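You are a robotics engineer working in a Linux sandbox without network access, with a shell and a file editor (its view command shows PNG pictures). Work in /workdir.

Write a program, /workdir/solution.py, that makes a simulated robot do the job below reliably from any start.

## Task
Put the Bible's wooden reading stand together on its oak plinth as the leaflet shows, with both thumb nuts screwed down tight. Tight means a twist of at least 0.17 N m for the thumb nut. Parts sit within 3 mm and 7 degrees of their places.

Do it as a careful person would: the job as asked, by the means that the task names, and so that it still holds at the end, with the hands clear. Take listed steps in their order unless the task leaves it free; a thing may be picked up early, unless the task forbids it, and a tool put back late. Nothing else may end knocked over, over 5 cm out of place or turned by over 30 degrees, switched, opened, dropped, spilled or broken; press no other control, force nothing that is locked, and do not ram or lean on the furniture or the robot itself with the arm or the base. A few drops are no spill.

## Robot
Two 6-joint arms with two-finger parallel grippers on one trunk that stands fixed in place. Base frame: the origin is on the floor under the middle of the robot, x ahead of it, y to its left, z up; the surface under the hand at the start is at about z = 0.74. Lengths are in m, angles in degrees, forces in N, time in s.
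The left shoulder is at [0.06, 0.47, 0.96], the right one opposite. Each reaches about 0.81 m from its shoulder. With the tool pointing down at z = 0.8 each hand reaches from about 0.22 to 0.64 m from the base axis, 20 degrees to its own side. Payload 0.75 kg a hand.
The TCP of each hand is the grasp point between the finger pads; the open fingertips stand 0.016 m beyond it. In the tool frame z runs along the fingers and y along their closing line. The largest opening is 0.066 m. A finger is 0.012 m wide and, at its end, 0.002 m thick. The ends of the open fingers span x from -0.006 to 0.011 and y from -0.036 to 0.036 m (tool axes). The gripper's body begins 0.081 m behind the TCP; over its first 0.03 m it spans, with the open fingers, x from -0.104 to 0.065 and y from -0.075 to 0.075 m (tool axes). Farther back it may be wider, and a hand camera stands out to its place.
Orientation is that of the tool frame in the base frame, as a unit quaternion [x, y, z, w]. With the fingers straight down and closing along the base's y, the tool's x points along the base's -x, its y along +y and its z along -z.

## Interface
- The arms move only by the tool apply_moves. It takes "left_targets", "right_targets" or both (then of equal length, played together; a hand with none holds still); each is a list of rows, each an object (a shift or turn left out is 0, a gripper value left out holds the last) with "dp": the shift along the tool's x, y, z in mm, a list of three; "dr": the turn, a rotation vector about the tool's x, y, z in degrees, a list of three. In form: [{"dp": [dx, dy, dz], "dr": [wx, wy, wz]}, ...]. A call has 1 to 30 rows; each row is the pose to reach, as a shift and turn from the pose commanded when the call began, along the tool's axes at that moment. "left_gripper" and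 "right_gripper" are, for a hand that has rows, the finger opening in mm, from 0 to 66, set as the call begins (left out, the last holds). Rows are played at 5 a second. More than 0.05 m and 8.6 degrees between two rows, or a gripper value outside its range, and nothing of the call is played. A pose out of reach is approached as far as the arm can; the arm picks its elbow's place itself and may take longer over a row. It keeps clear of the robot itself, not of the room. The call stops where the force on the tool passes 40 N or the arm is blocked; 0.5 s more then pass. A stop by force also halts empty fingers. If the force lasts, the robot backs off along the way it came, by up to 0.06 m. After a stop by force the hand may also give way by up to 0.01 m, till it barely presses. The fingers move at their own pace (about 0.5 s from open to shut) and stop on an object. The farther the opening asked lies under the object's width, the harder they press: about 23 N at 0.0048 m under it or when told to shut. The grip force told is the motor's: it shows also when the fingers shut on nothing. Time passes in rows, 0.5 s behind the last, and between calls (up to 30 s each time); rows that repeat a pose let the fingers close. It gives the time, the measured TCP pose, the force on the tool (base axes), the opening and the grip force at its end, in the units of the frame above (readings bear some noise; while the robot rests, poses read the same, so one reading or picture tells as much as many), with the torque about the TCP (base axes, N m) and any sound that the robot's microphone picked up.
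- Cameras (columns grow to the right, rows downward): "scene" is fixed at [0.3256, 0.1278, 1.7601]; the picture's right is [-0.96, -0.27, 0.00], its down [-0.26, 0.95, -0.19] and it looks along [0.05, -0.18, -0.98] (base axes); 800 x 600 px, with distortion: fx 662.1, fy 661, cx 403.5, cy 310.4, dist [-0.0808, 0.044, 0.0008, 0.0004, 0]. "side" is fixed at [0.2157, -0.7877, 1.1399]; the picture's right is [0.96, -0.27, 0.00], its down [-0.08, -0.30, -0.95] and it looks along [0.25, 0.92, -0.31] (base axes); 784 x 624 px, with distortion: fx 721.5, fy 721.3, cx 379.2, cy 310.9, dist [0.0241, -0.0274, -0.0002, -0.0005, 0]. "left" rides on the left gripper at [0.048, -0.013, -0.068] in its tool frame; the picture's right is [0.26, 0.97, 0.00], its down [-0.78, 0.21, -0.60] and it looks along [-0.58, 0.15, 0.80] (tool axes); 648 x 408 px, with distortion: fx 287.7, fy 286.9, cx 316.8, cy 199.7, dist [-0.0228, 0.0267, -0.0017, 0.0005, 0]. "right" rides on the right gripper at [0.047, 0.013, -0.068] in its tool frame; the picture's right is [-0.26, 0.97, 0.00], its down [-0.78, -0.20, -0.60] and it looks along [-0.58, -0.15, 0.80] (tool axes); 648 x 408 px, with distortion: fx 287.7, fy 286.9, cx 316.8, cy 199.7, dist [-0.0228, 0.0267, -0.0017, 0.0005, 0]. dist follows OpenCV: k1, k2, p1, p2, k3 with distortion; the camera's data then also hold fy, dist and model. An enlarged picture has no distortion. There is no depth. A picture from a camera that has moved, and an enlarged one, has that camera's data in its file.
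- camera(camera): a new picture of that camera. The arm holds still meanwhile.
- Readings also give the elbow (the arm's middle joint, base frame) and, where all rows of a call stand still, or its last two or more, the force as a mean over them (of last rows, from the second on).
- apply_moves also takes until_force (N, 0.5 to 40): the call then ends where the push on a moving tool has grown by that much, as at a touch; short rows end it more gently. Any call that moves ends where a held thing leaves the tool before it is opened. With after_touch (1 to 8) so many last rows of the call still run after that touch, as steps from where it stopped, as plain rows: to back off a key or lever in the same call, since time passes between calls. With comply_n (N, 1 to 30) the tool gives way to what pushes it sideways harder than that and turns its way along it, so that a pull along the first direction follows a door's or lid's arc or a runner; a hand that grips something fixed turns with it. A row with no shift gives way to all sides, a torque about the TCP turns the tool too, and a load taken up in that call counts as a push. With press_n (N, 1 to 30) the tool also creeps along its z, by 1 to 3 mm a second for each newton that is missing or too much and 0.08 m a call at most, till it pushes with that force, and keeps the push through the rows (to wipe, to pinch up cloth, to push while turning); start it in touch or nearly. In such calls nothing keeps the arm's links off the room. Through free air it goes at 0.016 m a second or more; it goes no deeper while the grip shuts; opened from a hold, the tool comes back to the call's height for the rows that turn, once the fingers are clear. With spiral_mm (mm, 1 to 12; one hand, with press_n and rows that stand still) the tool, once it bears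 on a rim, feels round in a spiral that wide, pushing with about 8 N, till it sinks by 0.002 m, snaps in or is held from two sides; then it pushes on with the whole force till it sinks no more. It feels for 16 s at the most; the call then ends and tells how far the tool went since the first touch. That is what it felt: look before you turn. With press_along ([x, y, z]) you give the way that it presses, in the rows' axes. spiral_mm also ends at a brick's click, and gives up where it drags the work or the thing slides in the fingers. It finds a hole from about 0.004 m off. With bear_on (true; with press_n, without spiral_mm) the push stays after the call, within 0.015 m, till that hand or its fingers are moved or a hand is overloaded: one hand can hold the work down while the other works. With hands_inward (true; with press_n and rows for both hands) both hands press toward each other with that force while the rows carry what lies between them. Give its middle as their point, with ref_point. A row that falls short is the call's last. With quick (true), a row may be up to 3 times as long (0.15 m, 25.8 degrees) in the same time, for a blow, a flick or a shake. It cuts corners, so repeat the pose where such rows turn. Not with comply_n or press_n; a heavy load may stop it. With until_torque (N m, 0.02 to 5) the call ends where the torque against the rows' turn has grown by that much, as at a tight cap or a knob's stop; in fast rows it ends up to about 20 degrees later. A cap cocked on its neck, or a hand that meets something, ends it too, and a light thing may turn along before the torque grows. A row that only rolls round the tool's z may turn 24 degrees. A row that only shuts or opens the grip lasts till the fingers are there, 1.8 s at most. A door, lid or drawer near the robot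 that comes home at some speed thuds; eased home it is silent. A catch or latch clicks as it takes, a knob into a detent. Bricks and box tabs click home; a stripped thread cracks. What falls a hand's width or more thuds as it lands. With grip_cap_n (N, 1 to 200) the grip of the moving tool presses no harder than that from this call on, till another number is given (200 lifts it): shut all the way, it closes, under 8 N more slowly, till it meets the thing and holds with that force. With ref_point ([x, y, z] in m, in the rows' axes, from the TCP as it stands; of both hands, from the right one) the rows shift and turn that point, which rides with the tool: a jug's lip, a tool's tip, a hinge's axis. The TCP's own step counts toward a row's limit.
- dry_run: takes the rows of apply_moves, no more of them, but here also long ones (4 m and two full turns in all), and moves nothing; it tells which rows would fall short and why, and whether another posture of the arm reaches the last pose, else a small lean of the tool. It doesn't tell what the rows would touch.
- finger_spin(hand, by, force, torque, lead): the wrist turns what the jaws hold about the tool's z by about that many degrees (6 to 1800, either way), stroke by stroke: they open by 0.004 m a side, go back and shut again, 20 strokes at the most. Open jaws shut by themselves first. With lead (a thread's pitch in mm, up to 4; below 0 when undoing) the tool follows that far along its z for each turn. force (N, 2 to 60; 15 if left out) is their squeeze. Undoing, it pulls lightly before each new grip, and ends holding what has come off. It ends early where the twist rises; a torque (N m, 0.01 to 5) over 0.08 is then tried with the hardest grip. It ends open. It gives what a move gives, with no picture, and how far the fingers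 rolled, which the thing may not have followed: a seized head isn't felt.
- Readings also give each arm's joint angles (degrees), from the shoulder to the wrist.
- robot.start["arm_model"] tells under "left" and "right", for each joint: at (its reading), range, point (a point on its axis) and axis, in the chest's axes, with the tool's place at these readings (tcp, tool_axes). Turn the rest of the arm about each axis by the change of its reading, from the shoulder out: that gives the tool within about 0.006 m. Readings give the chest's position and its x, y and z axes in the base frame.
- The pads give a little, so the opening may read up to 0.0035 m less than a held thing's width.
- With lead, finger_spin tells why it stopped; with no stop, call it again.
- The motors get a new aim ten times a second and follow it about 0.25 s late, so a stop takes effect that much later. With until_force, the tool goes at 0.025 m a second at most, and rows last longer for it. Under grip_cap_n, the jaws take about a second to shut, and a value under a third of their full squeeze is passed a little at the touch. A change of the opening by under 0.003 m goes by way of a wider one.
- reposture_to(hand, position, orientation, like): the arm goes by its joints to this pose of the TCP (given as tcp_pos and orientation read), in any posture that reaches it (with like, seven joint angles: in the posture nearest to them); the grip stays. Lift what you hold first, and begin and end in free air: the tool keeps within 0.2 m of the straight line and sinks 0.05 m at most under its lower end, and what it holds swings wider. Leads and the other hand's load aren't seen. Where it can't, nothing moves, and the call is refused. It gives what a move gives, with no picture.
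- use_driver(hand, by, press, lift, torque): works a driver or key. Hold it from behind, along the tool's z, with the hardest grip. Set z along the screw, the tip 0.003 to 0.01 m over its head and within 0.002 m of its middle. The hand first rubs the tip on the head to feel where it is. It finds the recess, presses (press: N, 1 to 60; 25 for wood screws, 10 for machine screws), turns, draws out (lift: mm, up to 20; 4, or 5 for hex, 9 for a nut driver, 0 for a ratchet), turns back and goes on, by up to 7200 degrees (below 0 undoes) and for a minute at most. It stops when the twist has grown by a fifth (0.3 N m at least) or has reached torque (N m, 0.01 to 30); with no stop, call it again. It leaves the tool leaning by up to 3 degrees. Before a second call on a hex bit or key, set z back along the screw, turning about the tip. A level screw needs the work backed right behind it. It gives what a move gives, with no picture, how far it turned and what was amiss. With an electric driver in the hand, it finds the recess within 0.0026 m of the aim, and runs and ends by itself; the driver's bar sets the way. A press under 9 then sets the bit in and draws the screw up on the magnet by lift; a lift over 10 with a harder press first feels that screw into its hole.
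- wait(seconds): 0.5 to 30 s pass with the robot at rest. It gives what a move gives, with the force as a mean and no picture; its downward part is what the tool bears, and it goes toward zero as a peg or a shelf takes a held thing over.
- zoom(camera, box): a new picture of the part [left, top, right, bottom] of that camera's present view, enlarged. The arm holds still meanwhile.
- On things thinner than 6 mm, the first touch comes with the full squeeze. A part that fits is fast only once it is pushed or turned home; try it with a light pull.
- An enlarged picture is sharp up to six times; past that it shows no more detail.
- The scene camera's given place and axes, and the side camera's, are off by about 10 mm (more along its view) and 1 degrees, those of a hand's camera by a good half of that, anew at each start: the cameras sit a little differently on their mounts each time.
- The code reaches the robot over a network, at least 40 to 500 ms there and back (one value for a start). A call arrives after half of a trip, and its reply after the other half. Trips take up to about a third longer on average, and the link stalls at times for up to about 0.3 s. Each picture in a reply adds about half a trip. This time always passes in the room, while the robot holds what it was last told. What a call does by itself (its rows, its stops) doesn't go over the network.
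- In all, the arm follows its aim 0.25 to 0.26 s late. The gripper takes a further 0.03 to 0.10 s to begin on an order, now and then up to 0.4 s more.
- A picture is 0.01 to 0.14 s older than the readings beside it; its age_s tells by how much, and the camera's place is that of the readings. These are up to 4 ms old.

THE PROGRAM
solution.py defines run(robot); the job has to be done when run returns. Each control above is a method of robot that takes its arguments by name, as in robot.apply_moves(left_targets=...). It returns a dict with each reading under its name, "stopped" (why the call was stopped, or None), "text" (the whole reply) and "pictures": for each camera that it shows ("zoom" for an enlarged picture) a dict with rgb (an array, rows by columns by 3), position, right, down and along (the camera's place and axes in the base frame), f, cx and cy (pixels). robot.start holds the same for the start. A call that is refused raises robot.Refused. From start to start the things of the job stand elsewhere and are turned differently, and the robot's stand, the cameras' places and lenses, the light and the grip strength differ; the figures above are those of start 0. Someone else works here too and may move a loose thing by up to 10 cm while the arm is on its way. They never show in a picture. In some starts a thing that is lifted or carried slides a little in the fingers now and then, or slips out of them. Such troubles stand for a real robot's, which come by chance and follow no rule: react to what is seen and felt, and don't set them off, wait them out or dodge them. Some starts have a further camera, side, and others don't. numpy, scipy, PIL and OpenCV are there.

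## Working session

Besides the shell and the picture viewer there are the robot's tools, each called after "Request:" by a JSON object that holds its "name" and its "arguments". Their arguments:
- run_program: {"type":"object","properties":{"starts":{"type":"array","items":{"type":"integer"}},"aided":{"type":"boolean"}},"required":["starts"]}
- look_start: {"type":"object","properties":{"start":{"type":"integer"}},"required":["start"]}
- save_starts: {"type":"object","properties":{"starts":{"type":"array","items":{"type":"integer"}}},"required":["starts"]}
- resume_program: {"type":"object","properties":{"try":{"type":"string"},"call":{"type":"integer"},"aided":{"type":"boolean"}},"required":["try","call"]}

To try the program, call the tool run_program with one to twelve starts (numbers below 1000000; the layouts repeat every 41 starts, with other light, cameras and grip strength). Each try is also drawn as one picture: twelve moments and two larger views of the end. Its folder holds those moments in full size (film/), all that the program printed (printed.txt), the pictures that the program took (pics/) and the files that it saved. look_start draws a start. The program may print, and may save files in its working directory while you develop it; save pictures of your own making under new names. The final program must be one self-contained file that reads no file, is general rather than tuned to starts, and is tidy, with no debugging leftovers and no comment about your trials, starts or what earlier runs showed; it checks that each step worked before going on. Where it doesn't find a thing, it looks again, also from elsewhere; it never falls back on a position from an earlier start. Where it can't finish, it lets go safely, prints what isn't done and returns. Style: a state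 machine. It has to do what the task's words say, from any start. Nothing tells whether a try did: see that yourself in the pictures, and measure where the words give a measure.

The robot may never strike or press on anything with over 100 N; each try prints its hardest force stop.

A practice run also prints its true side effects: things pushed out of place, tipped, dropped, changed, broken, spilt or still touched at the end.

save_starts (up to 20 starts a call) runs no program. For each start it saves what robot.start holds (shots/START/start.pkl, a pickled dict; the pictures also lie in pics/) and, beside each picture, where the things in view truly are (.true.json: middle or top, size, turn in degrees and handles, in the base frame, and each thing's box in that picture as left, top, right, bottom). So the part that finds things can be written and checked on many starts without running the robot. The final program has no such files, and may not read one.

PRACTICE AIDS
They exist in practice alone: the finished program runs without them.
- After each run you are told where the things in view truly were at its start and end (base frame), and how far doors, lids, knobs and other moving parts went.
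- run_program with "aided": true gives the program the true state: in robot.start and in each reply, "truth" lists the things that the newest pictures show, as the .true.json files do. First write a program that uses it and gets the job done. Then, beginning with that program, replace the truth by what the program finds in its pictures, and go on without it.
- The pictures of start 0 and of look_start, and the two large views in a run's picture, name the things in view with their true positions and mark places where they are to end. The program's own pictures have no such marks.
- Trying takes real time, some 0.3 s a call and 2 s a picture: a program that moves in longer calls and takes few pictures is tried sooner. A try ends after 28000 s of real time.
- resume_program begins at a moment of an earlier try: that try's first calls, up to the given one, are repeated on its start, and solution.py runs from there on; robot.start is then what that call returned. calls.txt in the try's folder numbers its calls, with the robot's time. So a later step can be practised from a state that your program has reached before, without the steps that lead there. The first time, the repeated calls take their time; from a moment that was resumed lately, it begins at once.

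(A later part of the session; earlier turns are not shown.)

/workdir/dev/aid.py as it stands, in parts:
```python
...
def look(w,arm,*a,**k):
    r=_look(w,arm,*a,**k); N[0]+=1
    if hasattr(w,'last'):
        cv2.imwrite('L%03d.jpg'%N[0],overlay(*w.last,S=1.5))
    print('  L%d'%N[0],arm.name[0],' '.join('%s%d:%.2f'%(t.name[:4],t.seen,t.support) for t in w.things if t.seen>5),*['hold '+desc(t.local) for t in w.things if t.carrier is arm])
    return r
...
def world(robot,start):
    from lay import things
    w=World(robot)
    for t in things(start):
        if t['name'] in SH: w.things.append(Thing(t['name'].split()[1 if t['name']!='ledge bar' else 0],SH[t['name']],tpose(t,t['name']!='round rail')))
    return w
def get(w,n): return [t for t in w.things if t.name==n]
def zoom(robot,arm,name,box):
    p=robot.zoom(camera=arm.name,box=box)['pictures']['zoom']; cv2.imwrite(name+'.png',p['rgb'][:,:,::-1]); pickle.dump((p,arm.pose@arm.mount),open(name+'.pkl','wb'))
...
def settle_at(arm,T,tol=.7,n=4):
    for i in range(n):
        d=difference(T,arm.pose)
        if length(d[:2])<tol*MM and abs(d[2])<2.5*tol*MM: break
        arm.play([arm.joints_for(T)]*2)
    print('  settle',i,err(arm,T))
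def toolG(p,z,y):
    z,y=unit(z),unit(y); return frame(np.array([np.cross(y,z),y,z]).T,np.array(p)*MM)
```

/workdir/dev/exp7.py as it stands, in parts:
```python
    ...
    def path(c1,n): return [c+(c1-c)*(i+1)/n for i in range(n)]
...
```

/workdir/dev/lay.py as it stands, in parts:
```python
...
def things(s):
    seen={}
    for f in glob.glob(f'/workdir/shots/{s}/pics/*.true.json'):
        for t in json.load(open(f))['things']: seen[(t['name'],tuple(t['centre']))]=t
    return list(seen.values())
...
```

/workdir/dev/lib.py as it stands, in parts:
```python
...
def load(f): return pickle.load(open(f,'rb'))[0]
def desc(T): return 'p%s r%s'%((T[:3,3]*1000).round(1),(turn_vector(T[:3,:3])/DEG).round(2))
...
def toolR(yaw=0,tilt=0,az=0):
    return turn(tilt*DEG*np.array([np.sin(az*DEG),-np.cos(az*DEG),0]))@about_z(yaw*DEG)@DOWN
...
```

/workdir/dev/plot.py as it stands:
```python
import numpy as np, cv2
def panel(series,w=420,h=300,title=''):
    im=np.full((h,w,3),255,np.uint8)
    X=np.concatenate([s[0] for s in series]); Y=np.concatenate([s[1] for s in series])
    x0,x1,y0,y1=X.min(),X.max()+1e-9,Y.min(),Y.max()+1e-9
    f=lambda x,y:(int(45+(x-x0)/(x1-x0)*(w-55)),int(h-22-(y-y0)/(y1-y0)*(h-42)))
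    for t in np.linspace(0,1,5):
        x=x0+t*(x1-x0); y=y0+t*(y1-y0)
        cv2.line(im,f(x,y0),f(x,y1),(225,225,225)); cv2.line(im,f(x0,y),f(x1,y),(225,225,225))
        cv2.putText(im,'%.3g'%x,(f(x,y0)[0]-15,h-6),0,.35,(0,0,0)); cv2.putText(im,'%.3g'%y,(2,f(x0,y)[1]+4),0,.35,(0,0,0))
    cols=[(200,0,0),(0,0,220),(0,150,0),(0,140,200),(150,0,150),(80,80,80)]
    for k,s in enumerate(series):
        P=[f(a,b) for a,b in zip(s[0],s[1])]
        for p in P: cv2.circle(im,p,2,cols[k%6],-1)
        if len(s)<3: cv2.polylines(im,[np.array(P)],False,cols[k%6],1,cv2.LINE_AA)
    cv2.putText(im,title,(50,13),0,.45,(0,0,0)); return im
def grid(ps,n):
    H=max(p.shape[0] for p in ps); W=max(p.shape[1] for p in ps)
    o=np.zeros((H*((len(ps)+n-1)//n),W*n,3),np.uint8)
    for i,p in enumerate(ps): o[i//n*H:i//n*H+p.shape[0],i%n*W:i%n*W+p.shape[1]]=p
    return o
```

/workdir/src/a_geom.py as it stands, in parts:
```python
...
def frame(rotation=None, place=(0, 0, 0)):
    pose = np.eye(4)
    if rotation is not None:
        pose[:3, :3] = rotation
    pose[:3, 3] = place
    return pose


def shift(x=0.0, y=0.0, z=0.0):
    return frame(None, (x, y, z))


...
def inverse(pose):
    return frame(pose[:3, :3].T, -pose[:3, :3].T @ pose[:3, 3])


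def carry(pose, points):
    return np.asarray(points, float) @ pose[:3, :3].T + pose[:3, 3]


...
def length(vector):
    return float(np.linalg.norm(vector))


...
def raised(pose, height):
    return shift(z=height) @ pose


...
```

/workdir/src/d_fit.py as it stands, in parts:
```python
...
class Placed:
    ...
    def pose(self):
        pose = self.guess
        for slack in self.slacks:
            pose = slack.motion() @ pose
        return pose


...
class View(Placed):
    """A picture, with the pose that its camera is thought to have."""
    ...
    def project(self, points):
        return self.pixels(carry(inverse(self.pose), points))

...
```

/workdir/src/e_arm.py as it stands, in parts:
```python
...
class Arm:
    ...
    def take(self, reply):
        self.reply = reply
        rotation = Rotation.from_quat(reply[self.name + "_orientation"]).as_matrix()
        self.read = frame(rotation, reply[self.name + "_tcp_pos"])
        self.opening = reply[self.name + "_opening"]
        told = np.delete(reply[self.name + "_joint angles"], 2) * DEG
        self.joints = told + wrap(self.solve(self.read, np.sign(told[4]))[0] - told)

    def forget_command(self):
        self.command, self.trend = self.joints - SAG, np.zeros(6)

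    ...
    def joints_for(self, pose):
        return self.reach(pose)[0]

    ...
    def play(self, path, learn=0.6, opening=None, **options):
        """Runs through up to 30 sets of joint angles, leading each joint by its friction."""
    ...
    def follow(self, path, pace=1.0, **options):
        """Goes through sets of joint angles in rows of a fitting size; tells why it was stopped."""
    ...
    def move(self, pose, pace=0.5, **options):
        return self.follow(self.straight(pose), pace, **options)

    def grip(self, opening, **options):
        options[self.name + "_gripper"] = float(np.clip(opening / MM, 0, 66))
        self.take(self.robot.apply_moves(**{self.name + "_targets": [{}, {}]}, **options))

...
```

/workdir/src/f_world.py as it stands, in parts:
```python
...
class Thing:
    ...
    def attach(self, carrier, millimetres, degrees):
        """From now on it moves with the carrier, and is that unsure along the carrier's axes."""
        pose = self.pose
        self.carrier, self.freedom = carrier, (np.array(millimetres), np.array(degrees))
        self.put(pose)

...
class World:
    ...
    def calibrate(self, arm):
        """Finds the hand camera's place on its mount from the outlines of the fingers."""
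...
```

```bash
cd /workdir; cat dev/aid.py dev/exp9.py dev/lib.py dev/m.py
```

```text
from lib import *
import time
SH={'oak plinth':PLINTH,'ledge bar':LEDGE,'thumb nut':NUT,'round rail':RAIL,'notched side':SIDE,'page peg':PEG,'parts block':BLOCK,'rail cradle':CRADLE}
N=[0]
_look=World.look
def look(w,arm,*a,**k):
    r=_look(w,arm,*a,**k); N[0]+=1
    if hasattr(w,'last'):
        cv2.imwrite('L%03d.jpg'%N[0],overlay(*w.last,S=1.5))
    print('  L%d'%N[0],arm.name[0],' '.join('%s%d:%.2f'%(t.name[:4],t.seen,t.support) for t in w.things if t.seen>5),*['hold '+desc(t.local) for t in w.things if t.carrier is arm])
    return r
World.look=look
def world(robot,start):
    from lay import things
    w=World(robot)
    for t in things(start):
        if t['name'] in SH: w.things.append(Thing(t['name'].split()[1 if t['name']!='ledge bar' else 0],SH[t['name']],tpose(t,t['name']!='round rail')))
    return w
def get(w,n): return [t for t in w.things if t.name==n]
def zoom(robot,arm,name,box):
    p=robot.zoom(camera=arm.name,box=box)['pictures']['zoom']; cv2.imwrite(name+'.png',p['rgb'][:,:,::-1]); pickle.dump((p,arm.pose@arm.mount),open(name+'.pkl','wb'))
def err(arm,T): d=difference(arm.pose,T); return '%s %s F%s o%.1f'%((d[:3]/MM).round(1),(d[3:]/DEG).round(1),arm.reply[arm.name+'_wrist_force'],arm.opening/MM)
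def settle_at(arm,T,tol=.7,n=4):
    for i in range(n):
        d=difference(T,arm.pose)
        if length(d[:2])<tol*MM and abs(d[2])<2.5*tol*MM: break
        arm.play([arm.joints_for(T)]*2)
    print('  settle',i,err(arm,T))
def toolG(p,z,y):
    z,y=unit(z),unit(y); return frame(np.array([np.cross(y,z),y,z]).T,np.array(p)*MM)
import sys; sys.path.insert(0,'/workdir/dev')
from aid import *
def run(robot):
    w=world(robot,37); R,L=w.right,w.left
    L.follow([L.joints_for(frame(toolR(0),[.3,.5,1.02]))])
    R.follow([R.joints_for(frame(toolR(0),[.36,-.2,.95]))]); print(w.calibrate(R)); w.look(R,50)
    P=get(w,'plinth')[0]; le=get(w,'ledge')[0]
    G=toolG((0,0,18.5),-EZ,-EY)
    print(R.joints_for(le.pose@G)/DEG)
    R.follow([R.joints_for(raised(le.pose@G,.06))]); w.look(R)
    R.move(raised(le.pose@G,.02),opening=.056); w.look(R)
    zoom(robot,R,'zl',[200,60,460,224])
    R.move(le.pose@G); settle_at(R,le.pose@G,1); w.look(R)
    R.grip(0); print(err(R,le.pose@G)); le.attach(R,(1.5,1,1.5),(1,2,1)); le.local[1,3]=0; w.look(R)
    R.move(raised(R.pose,.07)); w.look(R)
    tgt=lambda h:raised(P.pose@shift(0,-.058,.018),h*MM)@inverse(le.local)
    R.move(tgt(45)); w.look(R)
    R.move(tgt(33)); w.look(R)
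    for h in(31,29.5,28): R.play([R.joints_for(tgt(h))]*2); print(h,err(R,tgt(h)))
    w.look(R); settle_at(R,tgt(28))
    for h in(24,18,10,2,-2,-4): R.play([R.joints_for(tgt(h))]*2); print(h,err(R,tgt(h)))
    w.look(R); print(desc(inverse(P.pose)@le.pose))
    R.grip(.056); le.attach(P,(1,1,3),(1,1,1)); R.move(raised(R.pose,.06)); w.look(R); print(desc(le.local))
    nut=min(get(w,'nut'),key=lambda t:t.pose[1,3])
    def NG(T,yaw=20): return frame(toolR(yaw),T[:3,3]+[0,0,.019])
    R.follow([R.joints_for(raised(NG(nut.pose),.06))],opening=.046); w.look(R)
    R.move(raised(NG(nut.pose),.02)); w.look(R); zoom(robot,R,'zn',[220,40,420,166])
    R.move(NG(nut.pose)); settle_at(R,NG(nut.pose),.6); w.look(R)
    R.grip(0); nut.attach(R,(1.5,1,1.5),(1,2,0)); nut.local[1,3]=0; w.look(R); print(err(R,NG(nut.pose)))
    R.move(raised(R.pose,.07)); w.look(R); zoom(robot,R,'zn2',[220,60,420,186])
    def tgt(h):
        Rm=toolR(20); p=carry(P.pose,(.102,-.058,.044+h*MM)); return frame(Rm,p-Rm@nut.local[:3,3])
    R.move(tgt(20)); w.look(R); R.move(tgt(7)); w.look(R); zoom(robot,R,'zn3',[220,60,420,186])
    for h in(5,3.5,2): R.play([R.joints_for(tgt(h))]*2); print(h,err(R,tgt(h)))
    w.look(R); settle_at(R,tgt(2))
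    for h in(0,-2,-4,-6): R.play([R.joints_for(tgt(h))]*2); print(h,err(R,tgt(h)))
    w.look(R); zoom(robot,R,'zn4',[220,60,420,186]); print(desc(inverse(P.pose)@nut.pose))
    for i in range(3):
        r=robot.finger_spin(hand='right',by=1800,force=15,torque=.25,lead=1.0); R.take(r); R.forget_command()
        print('\n'.join(l for l in r['text'].split('\n') if not l.startswith(('left','chest')))[:900]); print(err(R,tgt(0)))
        nut.attach(P,(1,1,4),(1,1,0)); w.look(R); print(desc(nut.local))
    R.move(raised(R.pose,.08))
import glob,pickle,sys,os
sys.path.insert(0,'/workdir/dev')
exec(''.join(open(f).read() for f in sorted(glob.glob('/workdir/src/[a-h]_*.py'))))
from plot import panel,grid
np.set_printoptions(precision=3,suppress=True,linewidth=200)
def overlay(view,bodies,S=2,peaks=True,crop=False,gamma=.8):
    im=cv2.resize((255*(view.rgb[:,:,::-1]/255)**gamma).astype(np.uint8),None,fx=S,fy=S,interpolation=cv2.INTER_CUBIC)
    e=Edges(view,bodies,[],4)
    ag=(e.strengths*np.exp(-.5*(e.offsets/1.5)**2)).max(1) if len(e.points) else []
    for p,a in zip(e.pixels,ag):
        q=((p+.5)*S-.5)*16
        cv2.circle(im,(int(q[0]),int(q[1])),18,(255,60,0) if a>.4 else (0,0,255),-1,cv2.LINE_AA,4)
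    if crop and len(e.points):
        lo=np.maximum((e.pixels.min(0)-15)*S,0).astype(int); hi=((e.pixels.max(0)+15)*S).astype(int); im=im[lo[1]:hi[1],lo[0]:hi[0]]
    return im
def load(f): return pickle.load(open(f,'rb'))[0]
def desc(T): return 'p%s r%s'%((T[:3,3]*1000).round(1),(turn_vector(T[:3,:3])/DEG).round(2))
def loadpng(f):
    import json
    p=json.load(open(f[:-4]+'.json')); p['rgb']=cv2.imread(f)[:,:,::-1]; return p
def ortho(view,T,xr,yr,S=6,step=10,gamma=.8):
    xs=np.arange(xr[0]*S,xr[1]*S)/S; ys=np.arange(yr[1]*S,yr[0]*S,-1)/S
    X,Y=np.meshgrid(xs,ys); pts=carry(T,np.stack([X,Y,0*X],-1)*MM)
    o=np.ascontiguousarray((255*(view.sample(view.project(pts))[:,:,::-1]/255)**gamma).astype(np.uint8)); g=o.copy()
    for x in range(-300,301,step):
        cv2.line(g,((x-xr[0])*S,0),((x-xr[0])*S,9999),(255,0,0),1); cv2.line(g,(0,(yr[1]-x)*S),(9999,(yr[1]-x)*S),(255,0,0),1)
    o=cv2.addWeighted(o,.65,g,.35,0)
    for x in range(-300,301,step):
        cv2.putText(o,str(x),((x-xr[0])*S+2,12),0,.4,(0,0,160)); cv2.putText(o,str(x),(2,(yr[1]-x)*S-2),0,.4,(0,0,160))
    return o
def rays(view,step=2):
    u,v=np.meshgrid(np.arange(0,view.size[0],step),np.arange(0,view.size[1],step))
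    K=np.array([[view.focal[0],0,view.centre[0]],[0,view.focal[1],view.centre[1]],[0,0,1]])
    n=cv2.undistortPoints(np.stack([u,v],-1).reshape(-1,1,2).astype(float),K,view.distortion).reshape(-1,2)
    return carry(view.pose,np.c_[n,np.ones(len(n))]),u.shape
def tint(view,bodies,S=1):
    t,sh=rays(view); r,m,n=cast(view.pose[:3,3],t,bodies); m=m.reshape(sh)
    im=overlay(view,bodies,S=S,gamma=.6); m=cv2.resize(m.astype(np.uint8),im.shape[1::-1],interpolation=cv2.INTER_NEAREST)
    im[m==BLACK]=im[m==BLACK]*.7+(0,0,70); return im
def toolR(yaw=0,tilt=0,az=0):
    return turn(tilt*DEG*np.array([np.sin(az*DEG),-np.cos(az*DEG),0]))@about_z(yaw*DEG)@DOWN
def truth(r,name): return [t for t in r['truth'] if t['name']==name]
def tpose(t,foot=True): return flat_pose(*t['centre'][:2],t['foot_top_z'][0] if foot else t['centre'][2],t['yaw']*DEG)
import sys,cv2; sys.path.insert(0,'/workdir/dev')
from plot import grid
a=sys.argv[1:]; n=2; W=780
if a[0].startswith('-'): n=int(a.pop(0)[1:]); W=1560//n
ims=[cv2.imread(f if '.' in f else 'L%03d.jpg'%int(f)) for f in a]
ims=[cv2.resize(i,(W,W*i.shape[0]//i.shape[1]),interpolation=cv2.INTER_AREA) for i in ims]
for i,f in zip(ims,a): cv2.putText(i,f[-22:],(5,18),0,.6,(0,255,255),2)
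cv2.imwrite('/tmp/m.png',grid(ims,n))
```

View /workdir/start0/pics/000_scene.png

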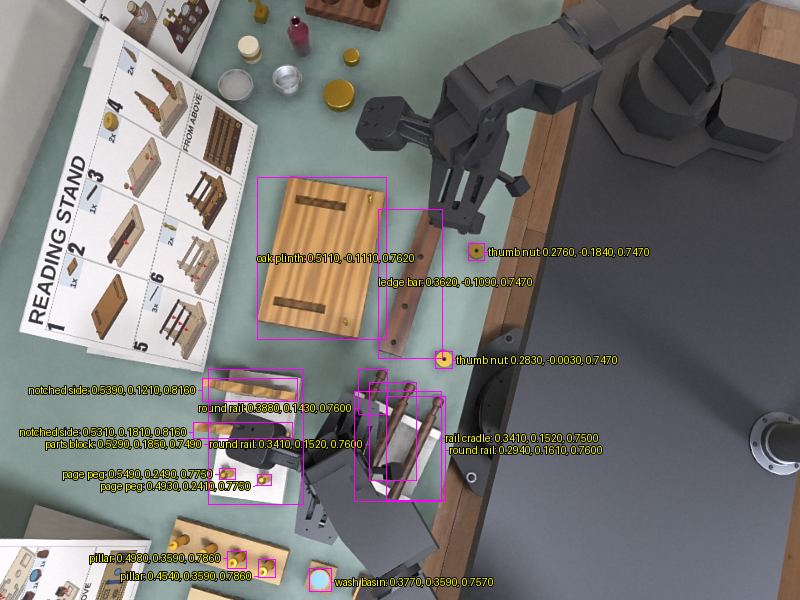

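```bash
cd /workdir; ls runs; ls runs/013_start37 runs/013_start37/film; cat runs/013_start37/printed.txt | cut -c1-220 | head -120; cat dev/lay.py dev/plot.py
```

```text
003_start0
004_start0
005_start7
005_start9
006_start0
007_start14
008_start0
009_start0
010_start0
010_start3
011_start0
011_start8
012_start0
012_start8
013_start37
runs/013_start37:
L001.jpg
L002.jpg
L003.jpg
L004.jpg
L005.jpg
L006.jpg
L007.jpg
L008.jpg
L009.jpg
L010.jpg
L011.jpg
L012.jpg
L013.jpg
L014.jpg
L015.jpg
L016.jpg
L017.jpg
L018.jpg
L019.jpg
L020.jpg
L021.jpg
L022.jpg
L023.jpg
calls.txt
film
film.png
pics
printed.txt
solution.py
zl.pkl
zl.png
zn.pkl
zn.png
zn2.pkl
zn2.png
zn3.pkl
zn3.png
zn4.pkl
zn4.png

runs/013_start37/film:
00_0s.png
01_5s.png
02_19s.png
03_24s.png
04_35s.png
05_41s.png
06_53s.png
07_59s.png
08_70s.png
09_76s.png
10_111s.png
11_111s.png
True
  L1 r plin423:0.92 side18:0.85 rail17:0.85 ledg264:0.82
[ 47.894  34.29  101.758  -4.026  44.061 -30.463]
  L2 r plin200:0.86 side35:0.39 peg12:0.00 side48:0.36 rail40:0.73 rail39:0.70 ledg183:0.90 nut45:0.88 crad137:0.64
  L3 r plin156:0.76 side6:0.00 rail11:0.80 rail7:0.95 ledg176:0.90 nut29:0.86 crad20:0.34
  settle 0 [ 0.  -0.1  1. ] [ 0.  -0.3  0. ] F[1.6, 0.1, 4.3] o55.8
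  L4 r plin95:0.80 ledg165:0.89 nut8:0.79
[-0.4 -0.5  0.1] [ 0.1 -0.5 -0. ] F[-2.0, -3.2, 5.6] o37.4
  L5 r plin73:0.83 ledg142:0.91 nut20:0.81 hold p[-0.3 -0.1 18.5] r[179.6    0.07  -0.13]
  L6 r plin121:0.84 side38:0.47 peg21:0.01 ledg141:0.84 nut72:0.83 crad54:0.78 hold p[ 0.5  0.1 18.3] r[178.98   0.03   0.12]
  L7 r plin53:0.99 side36:0.53 side58:0.52 ledg143:0.86 crad51:0.70 hold p[ 0.5  0.1 18.2] r[178.72   0.02   0.15]
  L8 r plin88:0.98 side29:0.49 side50:0.48 ledg143:0.90 crad50:0.66 hold p[ 0.5  0.1 18.2] r[178.73   0.06   0.11]
31 [ 0.8  0.4 -0.6] [ 0.1 -0.  -0.2] F[6.8, 5.3, -0.3] o37.4
29.5 [-0.2 -0.2 -0.2] [0. 0. 0.] F[6.0, 4.5, 0.2] o37.4
28 [-0.4 -0.3 -0.9] [-0.2 -0.  -0.1] F[-1.9, -2.0, 2.0] o37.4
  L9 r plin50:0.99 side25:0.39 side40:0.42 ledg143:0.80 crad45:0.69 hold p[ 0.5  0.1 18.2] r[178.8    0.07   0.05]
  settle 3 [ 0.3  0.4 -0.8] [-0.   0.1  0.1] F[2.8, 2.7, -3.2] o37.4
24 [0.8 0.6 2.4] [ 0.1 -0.4  0.1] F[2.7, 1.9, 6.4] o37.4
18 [1.4 1.  8.2] [ 0.2 -0.4  0.1] F[0.8, 1.9, 16.1] o37.4
10 [1.9 2.5 7.8] [ 0.7 -0.5 -0.2] F[-2.7, -1.3, 18.2] o37.4
2 [ 1.7  1.2 -0.9] [ 0.1 -0.4 -0.3] F[0.2, 0.1, 10.9] o32.8
-2 [2.  1.2 2.3] [ 0.4 -0.4 -0.3] F[2.6, 3.4, 14.1] o32.8
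-4 [2.  1.2 3.8] [ 0.3 -0.5 -0.3] F[3.7, 3.7, 17.6] o32.8
  L10 r plin104:0.37 side24:0.32 ledg124:0.27 crad5:0.72 hold p[ 0.5  0.1 18.2] r[178.8    0.07   0.05]
p[ -1.6 -56.3  17.7] r[ 0.41  0.45 -0.23]
  L11 r plin154:0.97 side37:0.51 side74:0.46 rail48:0.74 ledg176:0.86 crad99:0.76
p[ -2.1 -57.   42.9] r[ 0.7   0.47 -0.37]
  L12 r plin118:0.89 side7:0.00 side40:0.28 rail42:0.73 ledg102:0.87 nut62:0.86
  L13 r plin86:0.87 nut68:0.85
  settle 3 [0.1 1.9 1.3] [ 0.5  0.  -0.2] F[3.6, 7.3, -7.0] o45.6
  L14 r plin52:0.84 nut72:0.80
  L15 r plin40:0.84 nut40:0.93 hold p[ 0.2 -0.4 19.6] r[-94.66 151.85   0.18]
[0.  0.3 0.6] [ 0.5 -0.  -0. ] F[2.9, 2.8, -1.7] o24.2
  L16 r plin143:0.89 side10:0.46 rail101:0.83 ledg114:0.74 nut40:0.90 hold p[-0.2 -0.5 20. ] r[-94.43 151.49  -0.04]
  L17 r plin179:0.87 ledg94:0.77 nut40:0.82 hold p[ 0.1 -0.4 19.6] r[-94.51 151.62   0.06]
  L18 r plin170:0.86 ledg88:0.81 nut41:0.89 hold p[ 0.8 -0.5 18.6] r[  93.54 -150.13   -3.08]
5 [3.6 1.9 8.4] [ 0.8 -0.8  0.1] F[-13.6, -7.1, 18.6] o23.8
3.5 [2.9 2.3 9.1] [ 0.3 -0.9  0.4] F[-5.9, -4.3, 26.5] o23.8
2 [ 3.3  2.4 10.4] [ 0.3 -1.   0.1] F[-11.8, -7.1, 37.1] o23.8
  L19 r plin169:0.87 ledg88:0.73 nut38:0.89 hold p[ 1.3 -0.3 17.1] r[  94.55 -151.73   -1.51]
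  settle 3 [ 3.7  2.9 12.9] [ 0.8 -1.3  0.2] F[-0.6, -0.2, 1.9] o23.8
0 [ 3.9  2.9 14.6] [ 0.6 -1.3  0.2] F[-7.4, -3.8, 28.7] o23.8
-2 [ 4.1  3.1 16.9] [ 0.7 -1.4  0.2] F[-0.3, -0.5, 3.5] o23.8
-4 [ 4.7  3.1 18.7] [ 0.8 -1.7  0.2] F[-7.1, -4.1, 33.9] o23.8
-6 [ 4.9  3.4 21.1] [ 1.  -1.6  0.2] F[-0.2, -0.3, 1.2] o23.8
  L20 r plin162:0.87 ledg90:0.68 nut38:0.89 hold p[ 1.4 -0.3 17. ] r[  94.6  -151.82   -1.44]
p[ 98.  -52.7  58.6] r[ 0.39  0.01 48.63]
time_s: 104.1
right_tcp_pos: [0.4527, -0.2693, 0.8138]
right_orientation: [0.839, 0.542, 0.029, 0.032]
right_wrist_force: [-0.9, -0.6, 2.0]
right_mean force: [-1.18, -0.95, 1.43]
right_wrist_torque: [0.11, -0.04, -0.06]
right_opening: 0.0
right_grip_force: 17.1
right_joint angles: [28.6, 27.8, 0.0, 100.3, -4.5, 48.4, 145.8]
right_elbow: [0.2291, -0.3779, 1.1978]
stops so far: 4, the hardest at 44 N
fingers rolled: 140.0
strokes: 2
stopped: the grip shut on nothing
[ 9.2 -0.7 14.5] [   4.1    0.2 -138.4] F[-0.9, -0.6, 2.0] o0.0
  L21 r plin62:0.77 ledg73:0.22 nut7:0.02
p[ 99.7 -46.4  58.6] r[  0.42   4.81 -89.94]
time_s: 106.6
right_tcp_pos: [0.4526, -0.2694, 0.8136]
right_orientation: [0.84, 0.542, 0.029, 0.033]
right_wrist_force: [-1.2, -0.9, 1.3]
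right_mean force: [-1.27, -1.05, 1.39]
right_wrist_torque: [0.05, -0.04, -0.02]
right_opening: 0.0
right_grip_force: 17.2
right_joint angles: [28.6, 27.8, 0.0, 100.4, -4.5, 48.4, 145.8]
right_elbow: [0.2291, -0.3779, 1.1978]
stops so far: 4, the hardest at 44 N
fingers rolled: 0.0
strokes: 0
stopped: the jaws are shut, and hold nothing
[-62.4 -77.5 -26.9] [   4.4   -0.1 -138.4] F[-1.2, -0.9, 1.3] o0.0
  L22 r plin63:0.76 ledg73:0.22
p[ 99.7 -46.4  58.6] r[  0.42   4.81 -89.94]
time_s: 109.0
right_tcp_pos: [0.4525, -0.2694, 0.8134]
right_orientation: [0.839, 0.542, 0.028, 0.032]
right_wrist_force: [-1.0, -1.4, 1.5]
right_mean force: [-1.26, -1.21, 1.59]
right_wrist_torque: [0.08, -0.03, -0.03]
right_opening: 0.0
right_grip_force: 17.2
right_joint angles: [28.6, 27.8, 0.0, 100.4, -4.5, 48.4, 145.8]
right_elbow: [0.2291, -0.3779, 1.1978]
stops so far: 4, the hardest at 44 N
fingers rolled: 0.0
strokes: 0
stopped: the jaws are shut, and hold nothing
[-62.  -77.5 -27.1] [   4.3   -0.  -138.4] F[-1.0, -1.4, 1.5] o0.0
  L23 r plin62:0.75 ledg72:0.21
p[ 99.7 -46.4  58.6] r[  0.42   4.81 -89.94]
import json,glob,pickle,numpy as np
def things(s):
    seen={}
    for f in glob.glob(f'/workdir/shots/{s}/pics/*.true.json'):
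        for t in json.load(open(f))['things']: seen[(t['name'],tuple(t['centre']))]=t
    return list(seen.values())
if __name__=='__main__':
  odd=set()
  for s in range(40):
    T=things(s); g=lambda n:[t for t in T if t['name']==n]
    o=f'{s:2d} '
    for n in('notched side','page peg','round rail'):
        o+=n.split()[1][0].upper()+' '+' '.join('(%.2f %.2f %d%s)'%(*t['centre'][:2],t['yaw'],'*' if n=='round rail' and t['centre'][2]<.755 else '') for t in sorted(g(n),key=lambda t:t['centre'][1]))+' '
    print(o.replace('0.','.'))
    for t in T: odd.add((t['name'],t['tilt'],tuple(t['foot_top_z']),tuple(t['size'])))
  print([o for o in sorted(odd) if o[0] in('notched side','page peg','round rail','thumb nut','ledge bar','oak plinth')])
import numpy as np, cv2
def panel(series,w=420,h=300,title=''):
    im=np.full((h,w,3),255,np.uint8)
    X=np.concatenate([s[0] for s in series]); Y=np.concatenate([s[1] for s in series])
    x0,x1,y0,y1=X.min(),X.max()+1e-9,Y.min(),Y.max()+1e-9
    f=lambda x,y:(int(45+(x-x0)/(x1-x0)*(w-55)),int(h-22-(y-y0)/(y1-y0)*(h-42)))
    for t in np.linspace(0,1,5):
        x=x0+t*(x1-x0); y=y0+t*(y1-y0)
        cv2.line(im,f(x,y0),f(x,y1),(225,225,225)); cv2.line(im,f(x0,y),f(x1,y),(225,225,225))
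        cv2.putText(im,'%.3g'%x,(f(x,y0)[0]-15,h-6),0,.35,(0,0,0)); cv2.putText(im,'%.3g'%y,(2,f(x0,y)[1]+4),0,.35,(0,0,0))
    cols=[(200,0,0),(0,0,220),(0,150,0),(0,140,200),(150,0,150),(80,80,80)]
    for k,s in enumerate(series):
        P=[f(a,b) for a,b in zip(s[0],s[1])]
        for p in P: cv2.circle(im,p,2,cols[k%6],-1)
        if len(s)<3: cv2.polylines(im,[np.array(P)],False,cols[k%6],1,cv2.LINE_AA)
    cv2.putText(im,title,(50,13),0,.45,(0,0,0)); return im
def grid(ps,n):
    H=max(p.shape[0] for p in ps); W=max(p.shape[1] for p in ps)
    o=np.zeros((H*((len(ps)+n-1)//n),W*n,3),np.uint8)
    for i,p in enumerate(ps): o[i//n*H:i//n*H+p.shape[0],i%n*W:i%n*W+p.shape[1]]=p
    return o
```

```bash
cd /workdir; tail -5 runs/013_start37/calls.txt | cut -c1-200; head -8 runs/013_start37/calls.txt | cut -c1-200; python3 - <<'E'
import sys; sys.path.insert(0,'dev')
from lay import things
for s in (37,16,4,21):
    print(s,[(t['name'][-5:],t['centre'][:2],t['yaw']) for t in things(s) if t['name'] in ('oak plinth','ledge bar','thumb nut','round rail','notched side','page peg','parts block','rail cradle')])
E
cat >> dev/aid.py <<'E'
class Counted:
    def __init__(s,robot,n=0): s.r=robot; s.n=n; s.start=robot.start; s.Refused=robot.Refused
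    def __getattr__(s,k):
        f=getattr(s.r,k)
        def g(**a):
            s.n+=1; return f(**a)
        return g
import io
SHAPES=[PLINTH,LEDGE,NUT,RAIL,SIDE,PEG,BLOCK,CRADLE]
def save(w,name):
    class P(pickle.Pickler):
        def persistent_id(s,o):
            if o is w.robot: return 'robot'
            for i,sh in enumerate(SHAPES):
                if o is sh: return str(i)
    w.__dict__.pop('last',None)
    P(open(name+'.ck','wb')).dump((w,w.robot.n)); print('CHECKPOINT',name,w.robot.n)
def restore(robot,f):
    robot=Counted(robot)
    class U(pickle.Unpickler):
        def persistent_load(s,k): return robot if k=='robot' else SHAPES[int(k)]
    w,robot.n=U(open(glob.glob('/workdir/runs/'+f+'.ck')[0],'rb')).load(); return w
def txt(r,skip=('left','chest','right_elbow','right_ori','right_joint','time')): return ' | '.join(l for l in r['text'].split('\n') if not l.startswith(skip))[:900]
E
sed -i 's/    w=World(robot)/    w=World(Counted(robot))/' dev/aid.py
cat > solution.py <<'E'
import sys; sys.path.insert(0,'/workdir/dev')
from aid import *
def run(robot):
    w=world(robot,37); R,L=w.right,w.left; robot=w.robot
    L.follow([L.joints_for(frame(toolR(0),[.3,.5,1.02]))])
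    R.follow([R.joints_for(frame(toolR(0),[.36,-.2,.95]))]); print(w.calibrate(R),w.calibrate(L)); w.look(R,50)
    P=get(w,'plinth')[0]; le=get(w,'ledge')[0]
    G=toolG((0,0,18.5),-EZ,-EY)
    R.follow([R.joints_for(raised(le.pose@G,.06))]); w.look(R)
    R.move(raised(le.pose@G,.02),opening=.056); w.look(R)
    R.move(le.pose@G); settle_at(R,le.pose@G,1); w.look(R)
    R.grip(0); le.attach(R,(1.5,1,1.5),(1,2,1)); le.local[1,3]=0; w.look(R)
    R.move(raised(R.pose,.07)); w.look(R)
    tgt=lambda h,x=0,y=0:raised(P.pose@shift(x*MM,-.058+y*MM,.018),h*MM)@inverse(le.local)
    R.move(tgt(45)); w.look(R)
    R.move(tgt(33)); w.look(R); save(w,'ledge')
    rel=lambda:desc(inverse(P.pose@shift(0,-.058,.018))@le.pose)
    for x,y in [(0,0),(1.5,0),(-1.5,0),(0,1.5),(0,-1.5),(3,0),(-3,0),(0,3),(0,-3),(1.5,-1.5),(0,0)]:
        R.move(tgt(34,x,y)); w.look(R)
        for h in(32,30.5,29,28): R.play([R.joints_for(tgt(h,x,y))]*2)
        print('TRY',x,y,rel())
        R.play([R.joints_for(tgt(h,x,y)) for h in (26,24.5,23,21.5,21.5)],learn=0); print('   ->',rel(),R.reply['right_wrist_force'])
        R.play([R.joints_for(tgt(h,x,y)) for h in (28,32)],learn=0)
E
```

```text
77 106.6 s finger_spin
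78 106.7 s camera
79 109.0 s finger_spin
80 109.2 s camera
81 111.4 s apply_moves
1 3.5 s apply_moves
2 5.4 s apply_moves
3 6.9 s apply_moves
4 7.0 s camera
5 8.7 s apply_moves
6 8.8 s camera
7 9.1 s camera
8 13.1 s apply_moves
37 [('linth', [0.504, -0.172], -92.0), (' side', [0.578, 0.078], -90.0), ('e peg', [0.549, 0.143], -90.0), (' side', [0.578, 0.018], -90.0), ('e peg', [0.605, 0.143], -90.0), (' rail', [0.281, 0.107], -88.0), (' rail', [0.381, 0.176], -108.0), (' rail', [0.427, 0.162], -108.0), ('e bar', [0.355, -0.163], -103.0), ('b nut', [0.272, -0.116], -44.0), ('b nut', [0.242, 0.143], 105.0), ('radle', [0.381, 0.176], -108.0)]
16 [('linth', [0.548, -0.241], -85.0), (' side', [0.563, 0.087], -102.0), ('e peg', [0.548, 0.156], -102.0), (' side', [0.55, 0.028], -102.0), ('e peg', [0.603, 0.144], -102.0), (' rail', [0.34, 0.085], -101.0), (' rail', [0.387, 0.075], -101.0), (' rail', [0.434, 0.066], -101.0), ('e bar', [0.361, -0.27], -68.0), ('b nut', [0.277, -0.095], 130.0), ('b nut', [0.267, -0.343], 164.0)]
4 [('linth', [0.563, -0.25], 92.0), (' side', [0.601, 0.041], -93.0), ('e peg', [0.576, 0.108], -93.0), (' side', [0.597, -0.019], -93.0), ('e peg', [0.632, 0.104], -93.0), (' rail', [0.311, 0.067], 98.0), (' rail', [0.413, 0.106], -93.0), (' rail', [0.461, 0.103], -93.0), ('e bar', [0.423, -0.215], -89.0), ('b nut', [0.368, -0.072], 28.0), ('b nut', [0.363, -0.196], 3.0), ('radle', [0.413, 0.106], -93.0)]
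21 [('linth', [0.562, -0.265], 94.0), (' side', [0.591, 0.04], -90.0), ('e peg', [0.562, 0.105], -90.0), (' side', [0.591, -0.02], -90.0), ('e peg', [0.618, 0.105], -90.0), (' rail', [0.534, 0.197], -6.0), (' rail', [0.42, 0.045], -90.0), (' rail', [0.324, -0.04], 82.0), ('e bar', [0.437, -0.237], -89.0), ('b nut', [0.374, -0.246], -87.0), ('b nut', [0.312, -0.337], -151.0), ('radle', [0.42, 0.045], -90.0)]
```

Request:
{"name": "run_program", "arguments": {"starts": [37], "aided": true}}

```text
start 37: the program ran to its end; ended at 123 s after 116 calls; force stops 0; side effects: st ledge is still touched; picture: runs/014_start37/film.png
truly, at the start (base frame, m): oak plinth middle [0.504, -0.172, 0.762], turned -92.0 degrees; notched side middle [0.578, 0.078, 0.816], turned -90.0 degrees; page peg middle [0.549, 0.143, 0.775], turned -90.0 degrees; notched side middle [0.578, 0.018, 0.816], turned -90.0 degrees; page peg middle [0.605, 0.143, 0.775], turned -90.0 degrees; round rail middle [0.281, 0.107, 0.748], turned -88.0 degrees; round rail middle [0.381, 0.176, 0.76], turned -108.0 degrees; round rail middle [0.427, 0.162, 0.76], turned -108.0 degrees; ledge bar middle [0.355, -0.163, 0.747], turned -103.0 degrees; thumb nut middle [0.272, -0.116, 0.747], turned -44.0 degrees; thumb nut middle [0.242, 0.143, 0.747], turned 105.0 degrees; rail cradle middle [0.381, 0.176, 0.75], turned -108.0 degrees; bronze altar middle [0.303, 0.359, 0.758], turned -97.0 degrees; wash basin middle [0.377, 0.359, 0.757], turned -90.0 degrees; pillar middle [0.454, 0.359, 0.786], turned -90.0 degrees; basin rest middle [0.377, 0.359, 0.747], turned -90.0 degrees
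truly, at the end (base frame, m): oak plinth middle [0.503, -0.173, 0.762], turned -92.0 degrees; notched side middle [0.578, 0.078, 0.816], turned -90.0 degrees; page peg middle [0.549, 0.143, 0.775], turned -90.0 degrees; notched side middle [0.578, 0.018, 0.816], turned -90.0 degrees; page peg middle [0.605, 0.143, 0.775], turned -90.0 degrees; round rail middle [0.281, 0.107, 0.748], turned -88.0 degrees; round rail middle [0.381, 0.176, 0.76], turned -108.0 degrees; round rail middle [0.427, 0.162, 0.76], turned -108.0 degrees; ledge bar middle [0.442, -0.169, 0.792], turned -92.0 degrees; thumb nut middle [0.272, -0.116, 0.747], turned -44.0 degrees; thumb nut middle [0.242, 0.143, 0.747], turned 105.0 degrees; tin lid middle [0.565, -0.39, 0.749], turned 90.0 degrees; lampstand middle [0.34, 0.49, 0.767], turned -84.0 degrees; bread table middle [0.34, 0.56, 0.758], turned -94.0 degrees; basin foot middle [0.34, 0.425, 0.754], turned -90.0 degrees; parts block middle [0.577, 0.083, 0.749], turned -90.0 degrees
POINT ledge 28
  L9 r plin49:0.99 side28:0.47 side44:0.47 ledg141:0.86 crad43:0.68 hold p[-0.3  0.1 17.8] r[179.18   0.06  -0.01]
TRY 0 0 p[-0.1  0.3 27.5] r[0.24 0.1  0.04]
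   -> p[ 1.   0.7 24.7] r[ 0.16 -0.15  0.02] [-0.1, -0.6, 8.6]
  L10 r plin50:0.99 side26:0.43 side42:0.44 ledg142:0.85 crad44:0.69 hold p[-0.4  0.1 17.8] r[179.16   0.05   0.42]
TRY 1.5 0 p[ 2.2 -0.9 27.6] r[-0.28 -0.06 -0.17]
   -> p[ 2.   0.3 21.7] r[-0.09 -0.08 -0.06] [1.1, 0.1, 3.9]
  L11 r plin50:0.99 side25:0.42 side43:0.43 ledg142:0.87 crad45:0.71 hold p[-0.2  0.1 17.8] r[179.13   0.04   0.4 ]
TRY -1.5 0 p[-1.6  0.7 28.3] r[ 0.11 -0.03  0.19]
   -> p[-1.7  0.1 26.4] r[0.12 0.12 0.16] [-0.6, -0.3, 12.8]
  L12 r plin49:0.99 side24:0.38 side40:0.40 ledg142:0.85 crad40:0.63 hold p[-0.4  0.1 17.8] r[179.14   0.06   1.12]
TRY 0 1.5 p[-0.7  2.5 28.6] r[0.28 0.26 0.06]
   -> p[ 0.5  1.6 26.5] r[ 0.03  0.01 -0.11] [-3.3, -2.5, 11.1]
  L13 r plin50:0.99 side25:0.36 side43:0.44 ledg143:0.85 crad43:0.68 hold p[-0.4  0.1 17.8] r[179.14   0.07   1.86]
TRY 0 -1.5 p[ 0.4 -2.7 27.6] r[-0.29 -0.22 -0.06]
   -> p[-1.5 -0.3 26.6] r[ 0.28  0.18 -0.16] [-0.9, -0.1, 11.6]
  L14 r plin96:0.90 side23:0.35 side42:0.37 ledg143:0.87 crad35:0.70 hold p[-0.4  0.1 17.6] r[179.     0.04   2.24]
TRY 3 0 p[ 2.1  0.9 28.7] r[ 0.17  0.32 -0.15]
   -> p[ 2.5  1.8 24.4] r[0.35 0.14 0.05] [0.1, 1.1, 4.2]
  L15 r plin50:0.99 side25:0.41 side44:0.45 ledg143:0.83 crad40:0.66 hold p[-0.4  0.1 17.7] r[179.07   0.07   1.69]
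TRY -3 0 p[-2.2 -0.7 27.1] r[-0.21 -0.07 -0.03]
   -> p[-3.1  0.7 26.2] r[ 0.35 -0.02 -0.3 ] [1.4, 2.2, 12.3]
  L16 r plin87:0.98 side24:0.37 side42:0.38 ledg144:0.90 crad41:0.67 hold p[-0.4  0.1 17.6] r[179.03   0.12   2.51]
TRY 0 3 p[-1.5  2.6 28.8] r[-0.16  0.17  0.19]
   -> p[-1.2  3.3 26.1] r[ 0.09  0.23 -0.08] [-2.5, -1.7, 8.7]
  L17 r plin52:0.99 side22:0.34 side39:0.42 ledg144:0.85 crad32:0.64 hold p[-0.5  0.1 17.6] r[178.93   0.09   3.14]
TRY 0 -3 p[ 0.6 -4.3 27.1] r[-0.38 -0.18 -0.18]
   -> p[-0.9 -2.6 26. ] r[0.19 0.05 0.13] [2.2, 2.2, 10.0]
  L18 r plin54:0.99 side15:0.27 side35:0.37 ledg146:0.87 crad30:0.72 hold p[-0.5  0.1 17.6] r[178.84   0.13   3.7 ]
TRY 1.5 -1.5 p[ 1.2 -1.3 28.3] r[-0.1  -0.17  0.01]
   -> p[ 0.8 -0.9 25.7] r[ 0.33  0.21 -0.04] [-5.0, -4.2, 6.4]
  L19 r plin52:0.99 side18:0.30 side40:0.38 ledg146:0.86 crad33:0.65 hold p[-0.5  0.1 17.6] r[179.     0.12   3.7 ]
TRY 0 0 p[ 0.2  0.  27.3] r[ 0.12 -0.04  0.19]
   -> p[-0.9  0.5 25.9] r[ 0.13  0.27 -0.15] [-1.7, -0.3, 11.8]
```

```bash
cd /workdir/runs/014_start37; python3 ../../dev/m.py 3 5 7 9; grep -n CHECK printed.txt
```

```text
11:CHECKPOINT ledge 28
```

View /tmp/m.png

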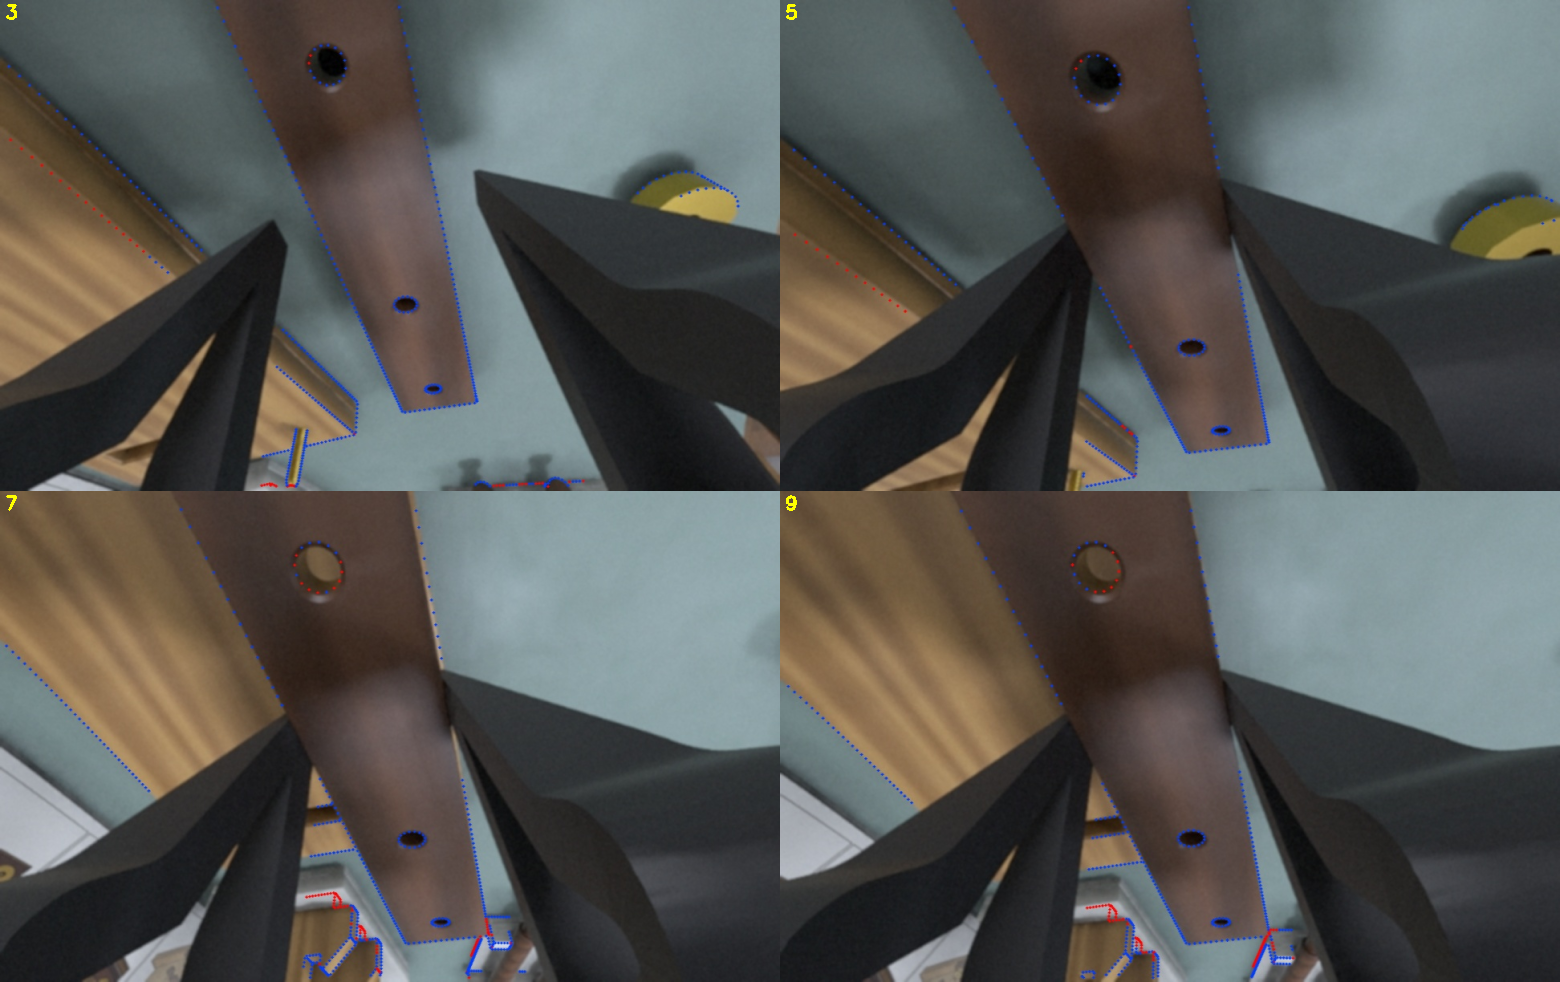

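```bash
cd /workdir; cat >> dev/aid.py <<'E'
def szoom(w,name,p,half):
    v=View(w.scenepic); c=v.project(np.array([p]))[0]; h=half*v.focal[0]/length(p-v.pose[:3,3])
    box=[int(c[0]-h*4/3),int(c[1]-h),int(c[0]+h*4/3),int(c[1]+h)]
    pic=w.robot.zoom(camera='scene',box=box)['pictures']['zoom']; cv2.imwrite(name+'.png',pic['rgb'][:,:,::-1])
    pickle.dump((pic,[(t.name,t.pose) for t in w.things],[(a.joints+a.errors[:6],a.pose,a.opening) for a in (w.left,w.right)]),open(name+'.pkl','wb'))
E
cat > solution.py <<'E'
import sys; sys.path.insert(0,'/workdir/dev')
from aid import *
def run(robot):
    w=restore(robot,'014_start37/ledge'); R,L=w.right,w.left; robot=w.robot
    w.scenepic=robot.camera(camera='scene')['pictures']['scene']; cv2.imwrite('scene.png',w.scenepic['rgb'][:,:,::-1])
    P=get(w,'plinth')[0]; le=get(w,'ledge')[0]
    szoom(w,'s1',P.pose[:3,3],.15); szoom(w,'s2',carry(P.pose,(-.1,-.04,.03)),.06)
    tgt=lambda h,x=0,y=0:raised(P.pose@shift(x*MM,-.058+y*MM,.018),h*MM)@inverse(le.local)
    rel=lambda:desc(inverse(P.pose@shift(0,-.058,.018))@le.pose)
    for x,y in [(0,0),(2,-2),(5,1),(2,3),(-1,-1)]:
        R.move(tgt(34,x,y)); w.look(R)
        for h in(31,29,27.5): R.play([R.joints_for(tgt(h,x,y))]*2)
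        print('TRY',x,y,rel())
        R.forget_command if 0 else 0
        r=robot.apply_moves(right_targets=[{},{}],press_n=8,spiral_mm=4); R.take(r); R.forget_command(); print(r['time_s'],txt(r)); print('   ->',rel())
        w.look(R); print(rel())
        R.move(raised(R.pose,.040+P.pose[2,3]+.018-le.pose[2,3]))
E
```

```text
(no output)
```

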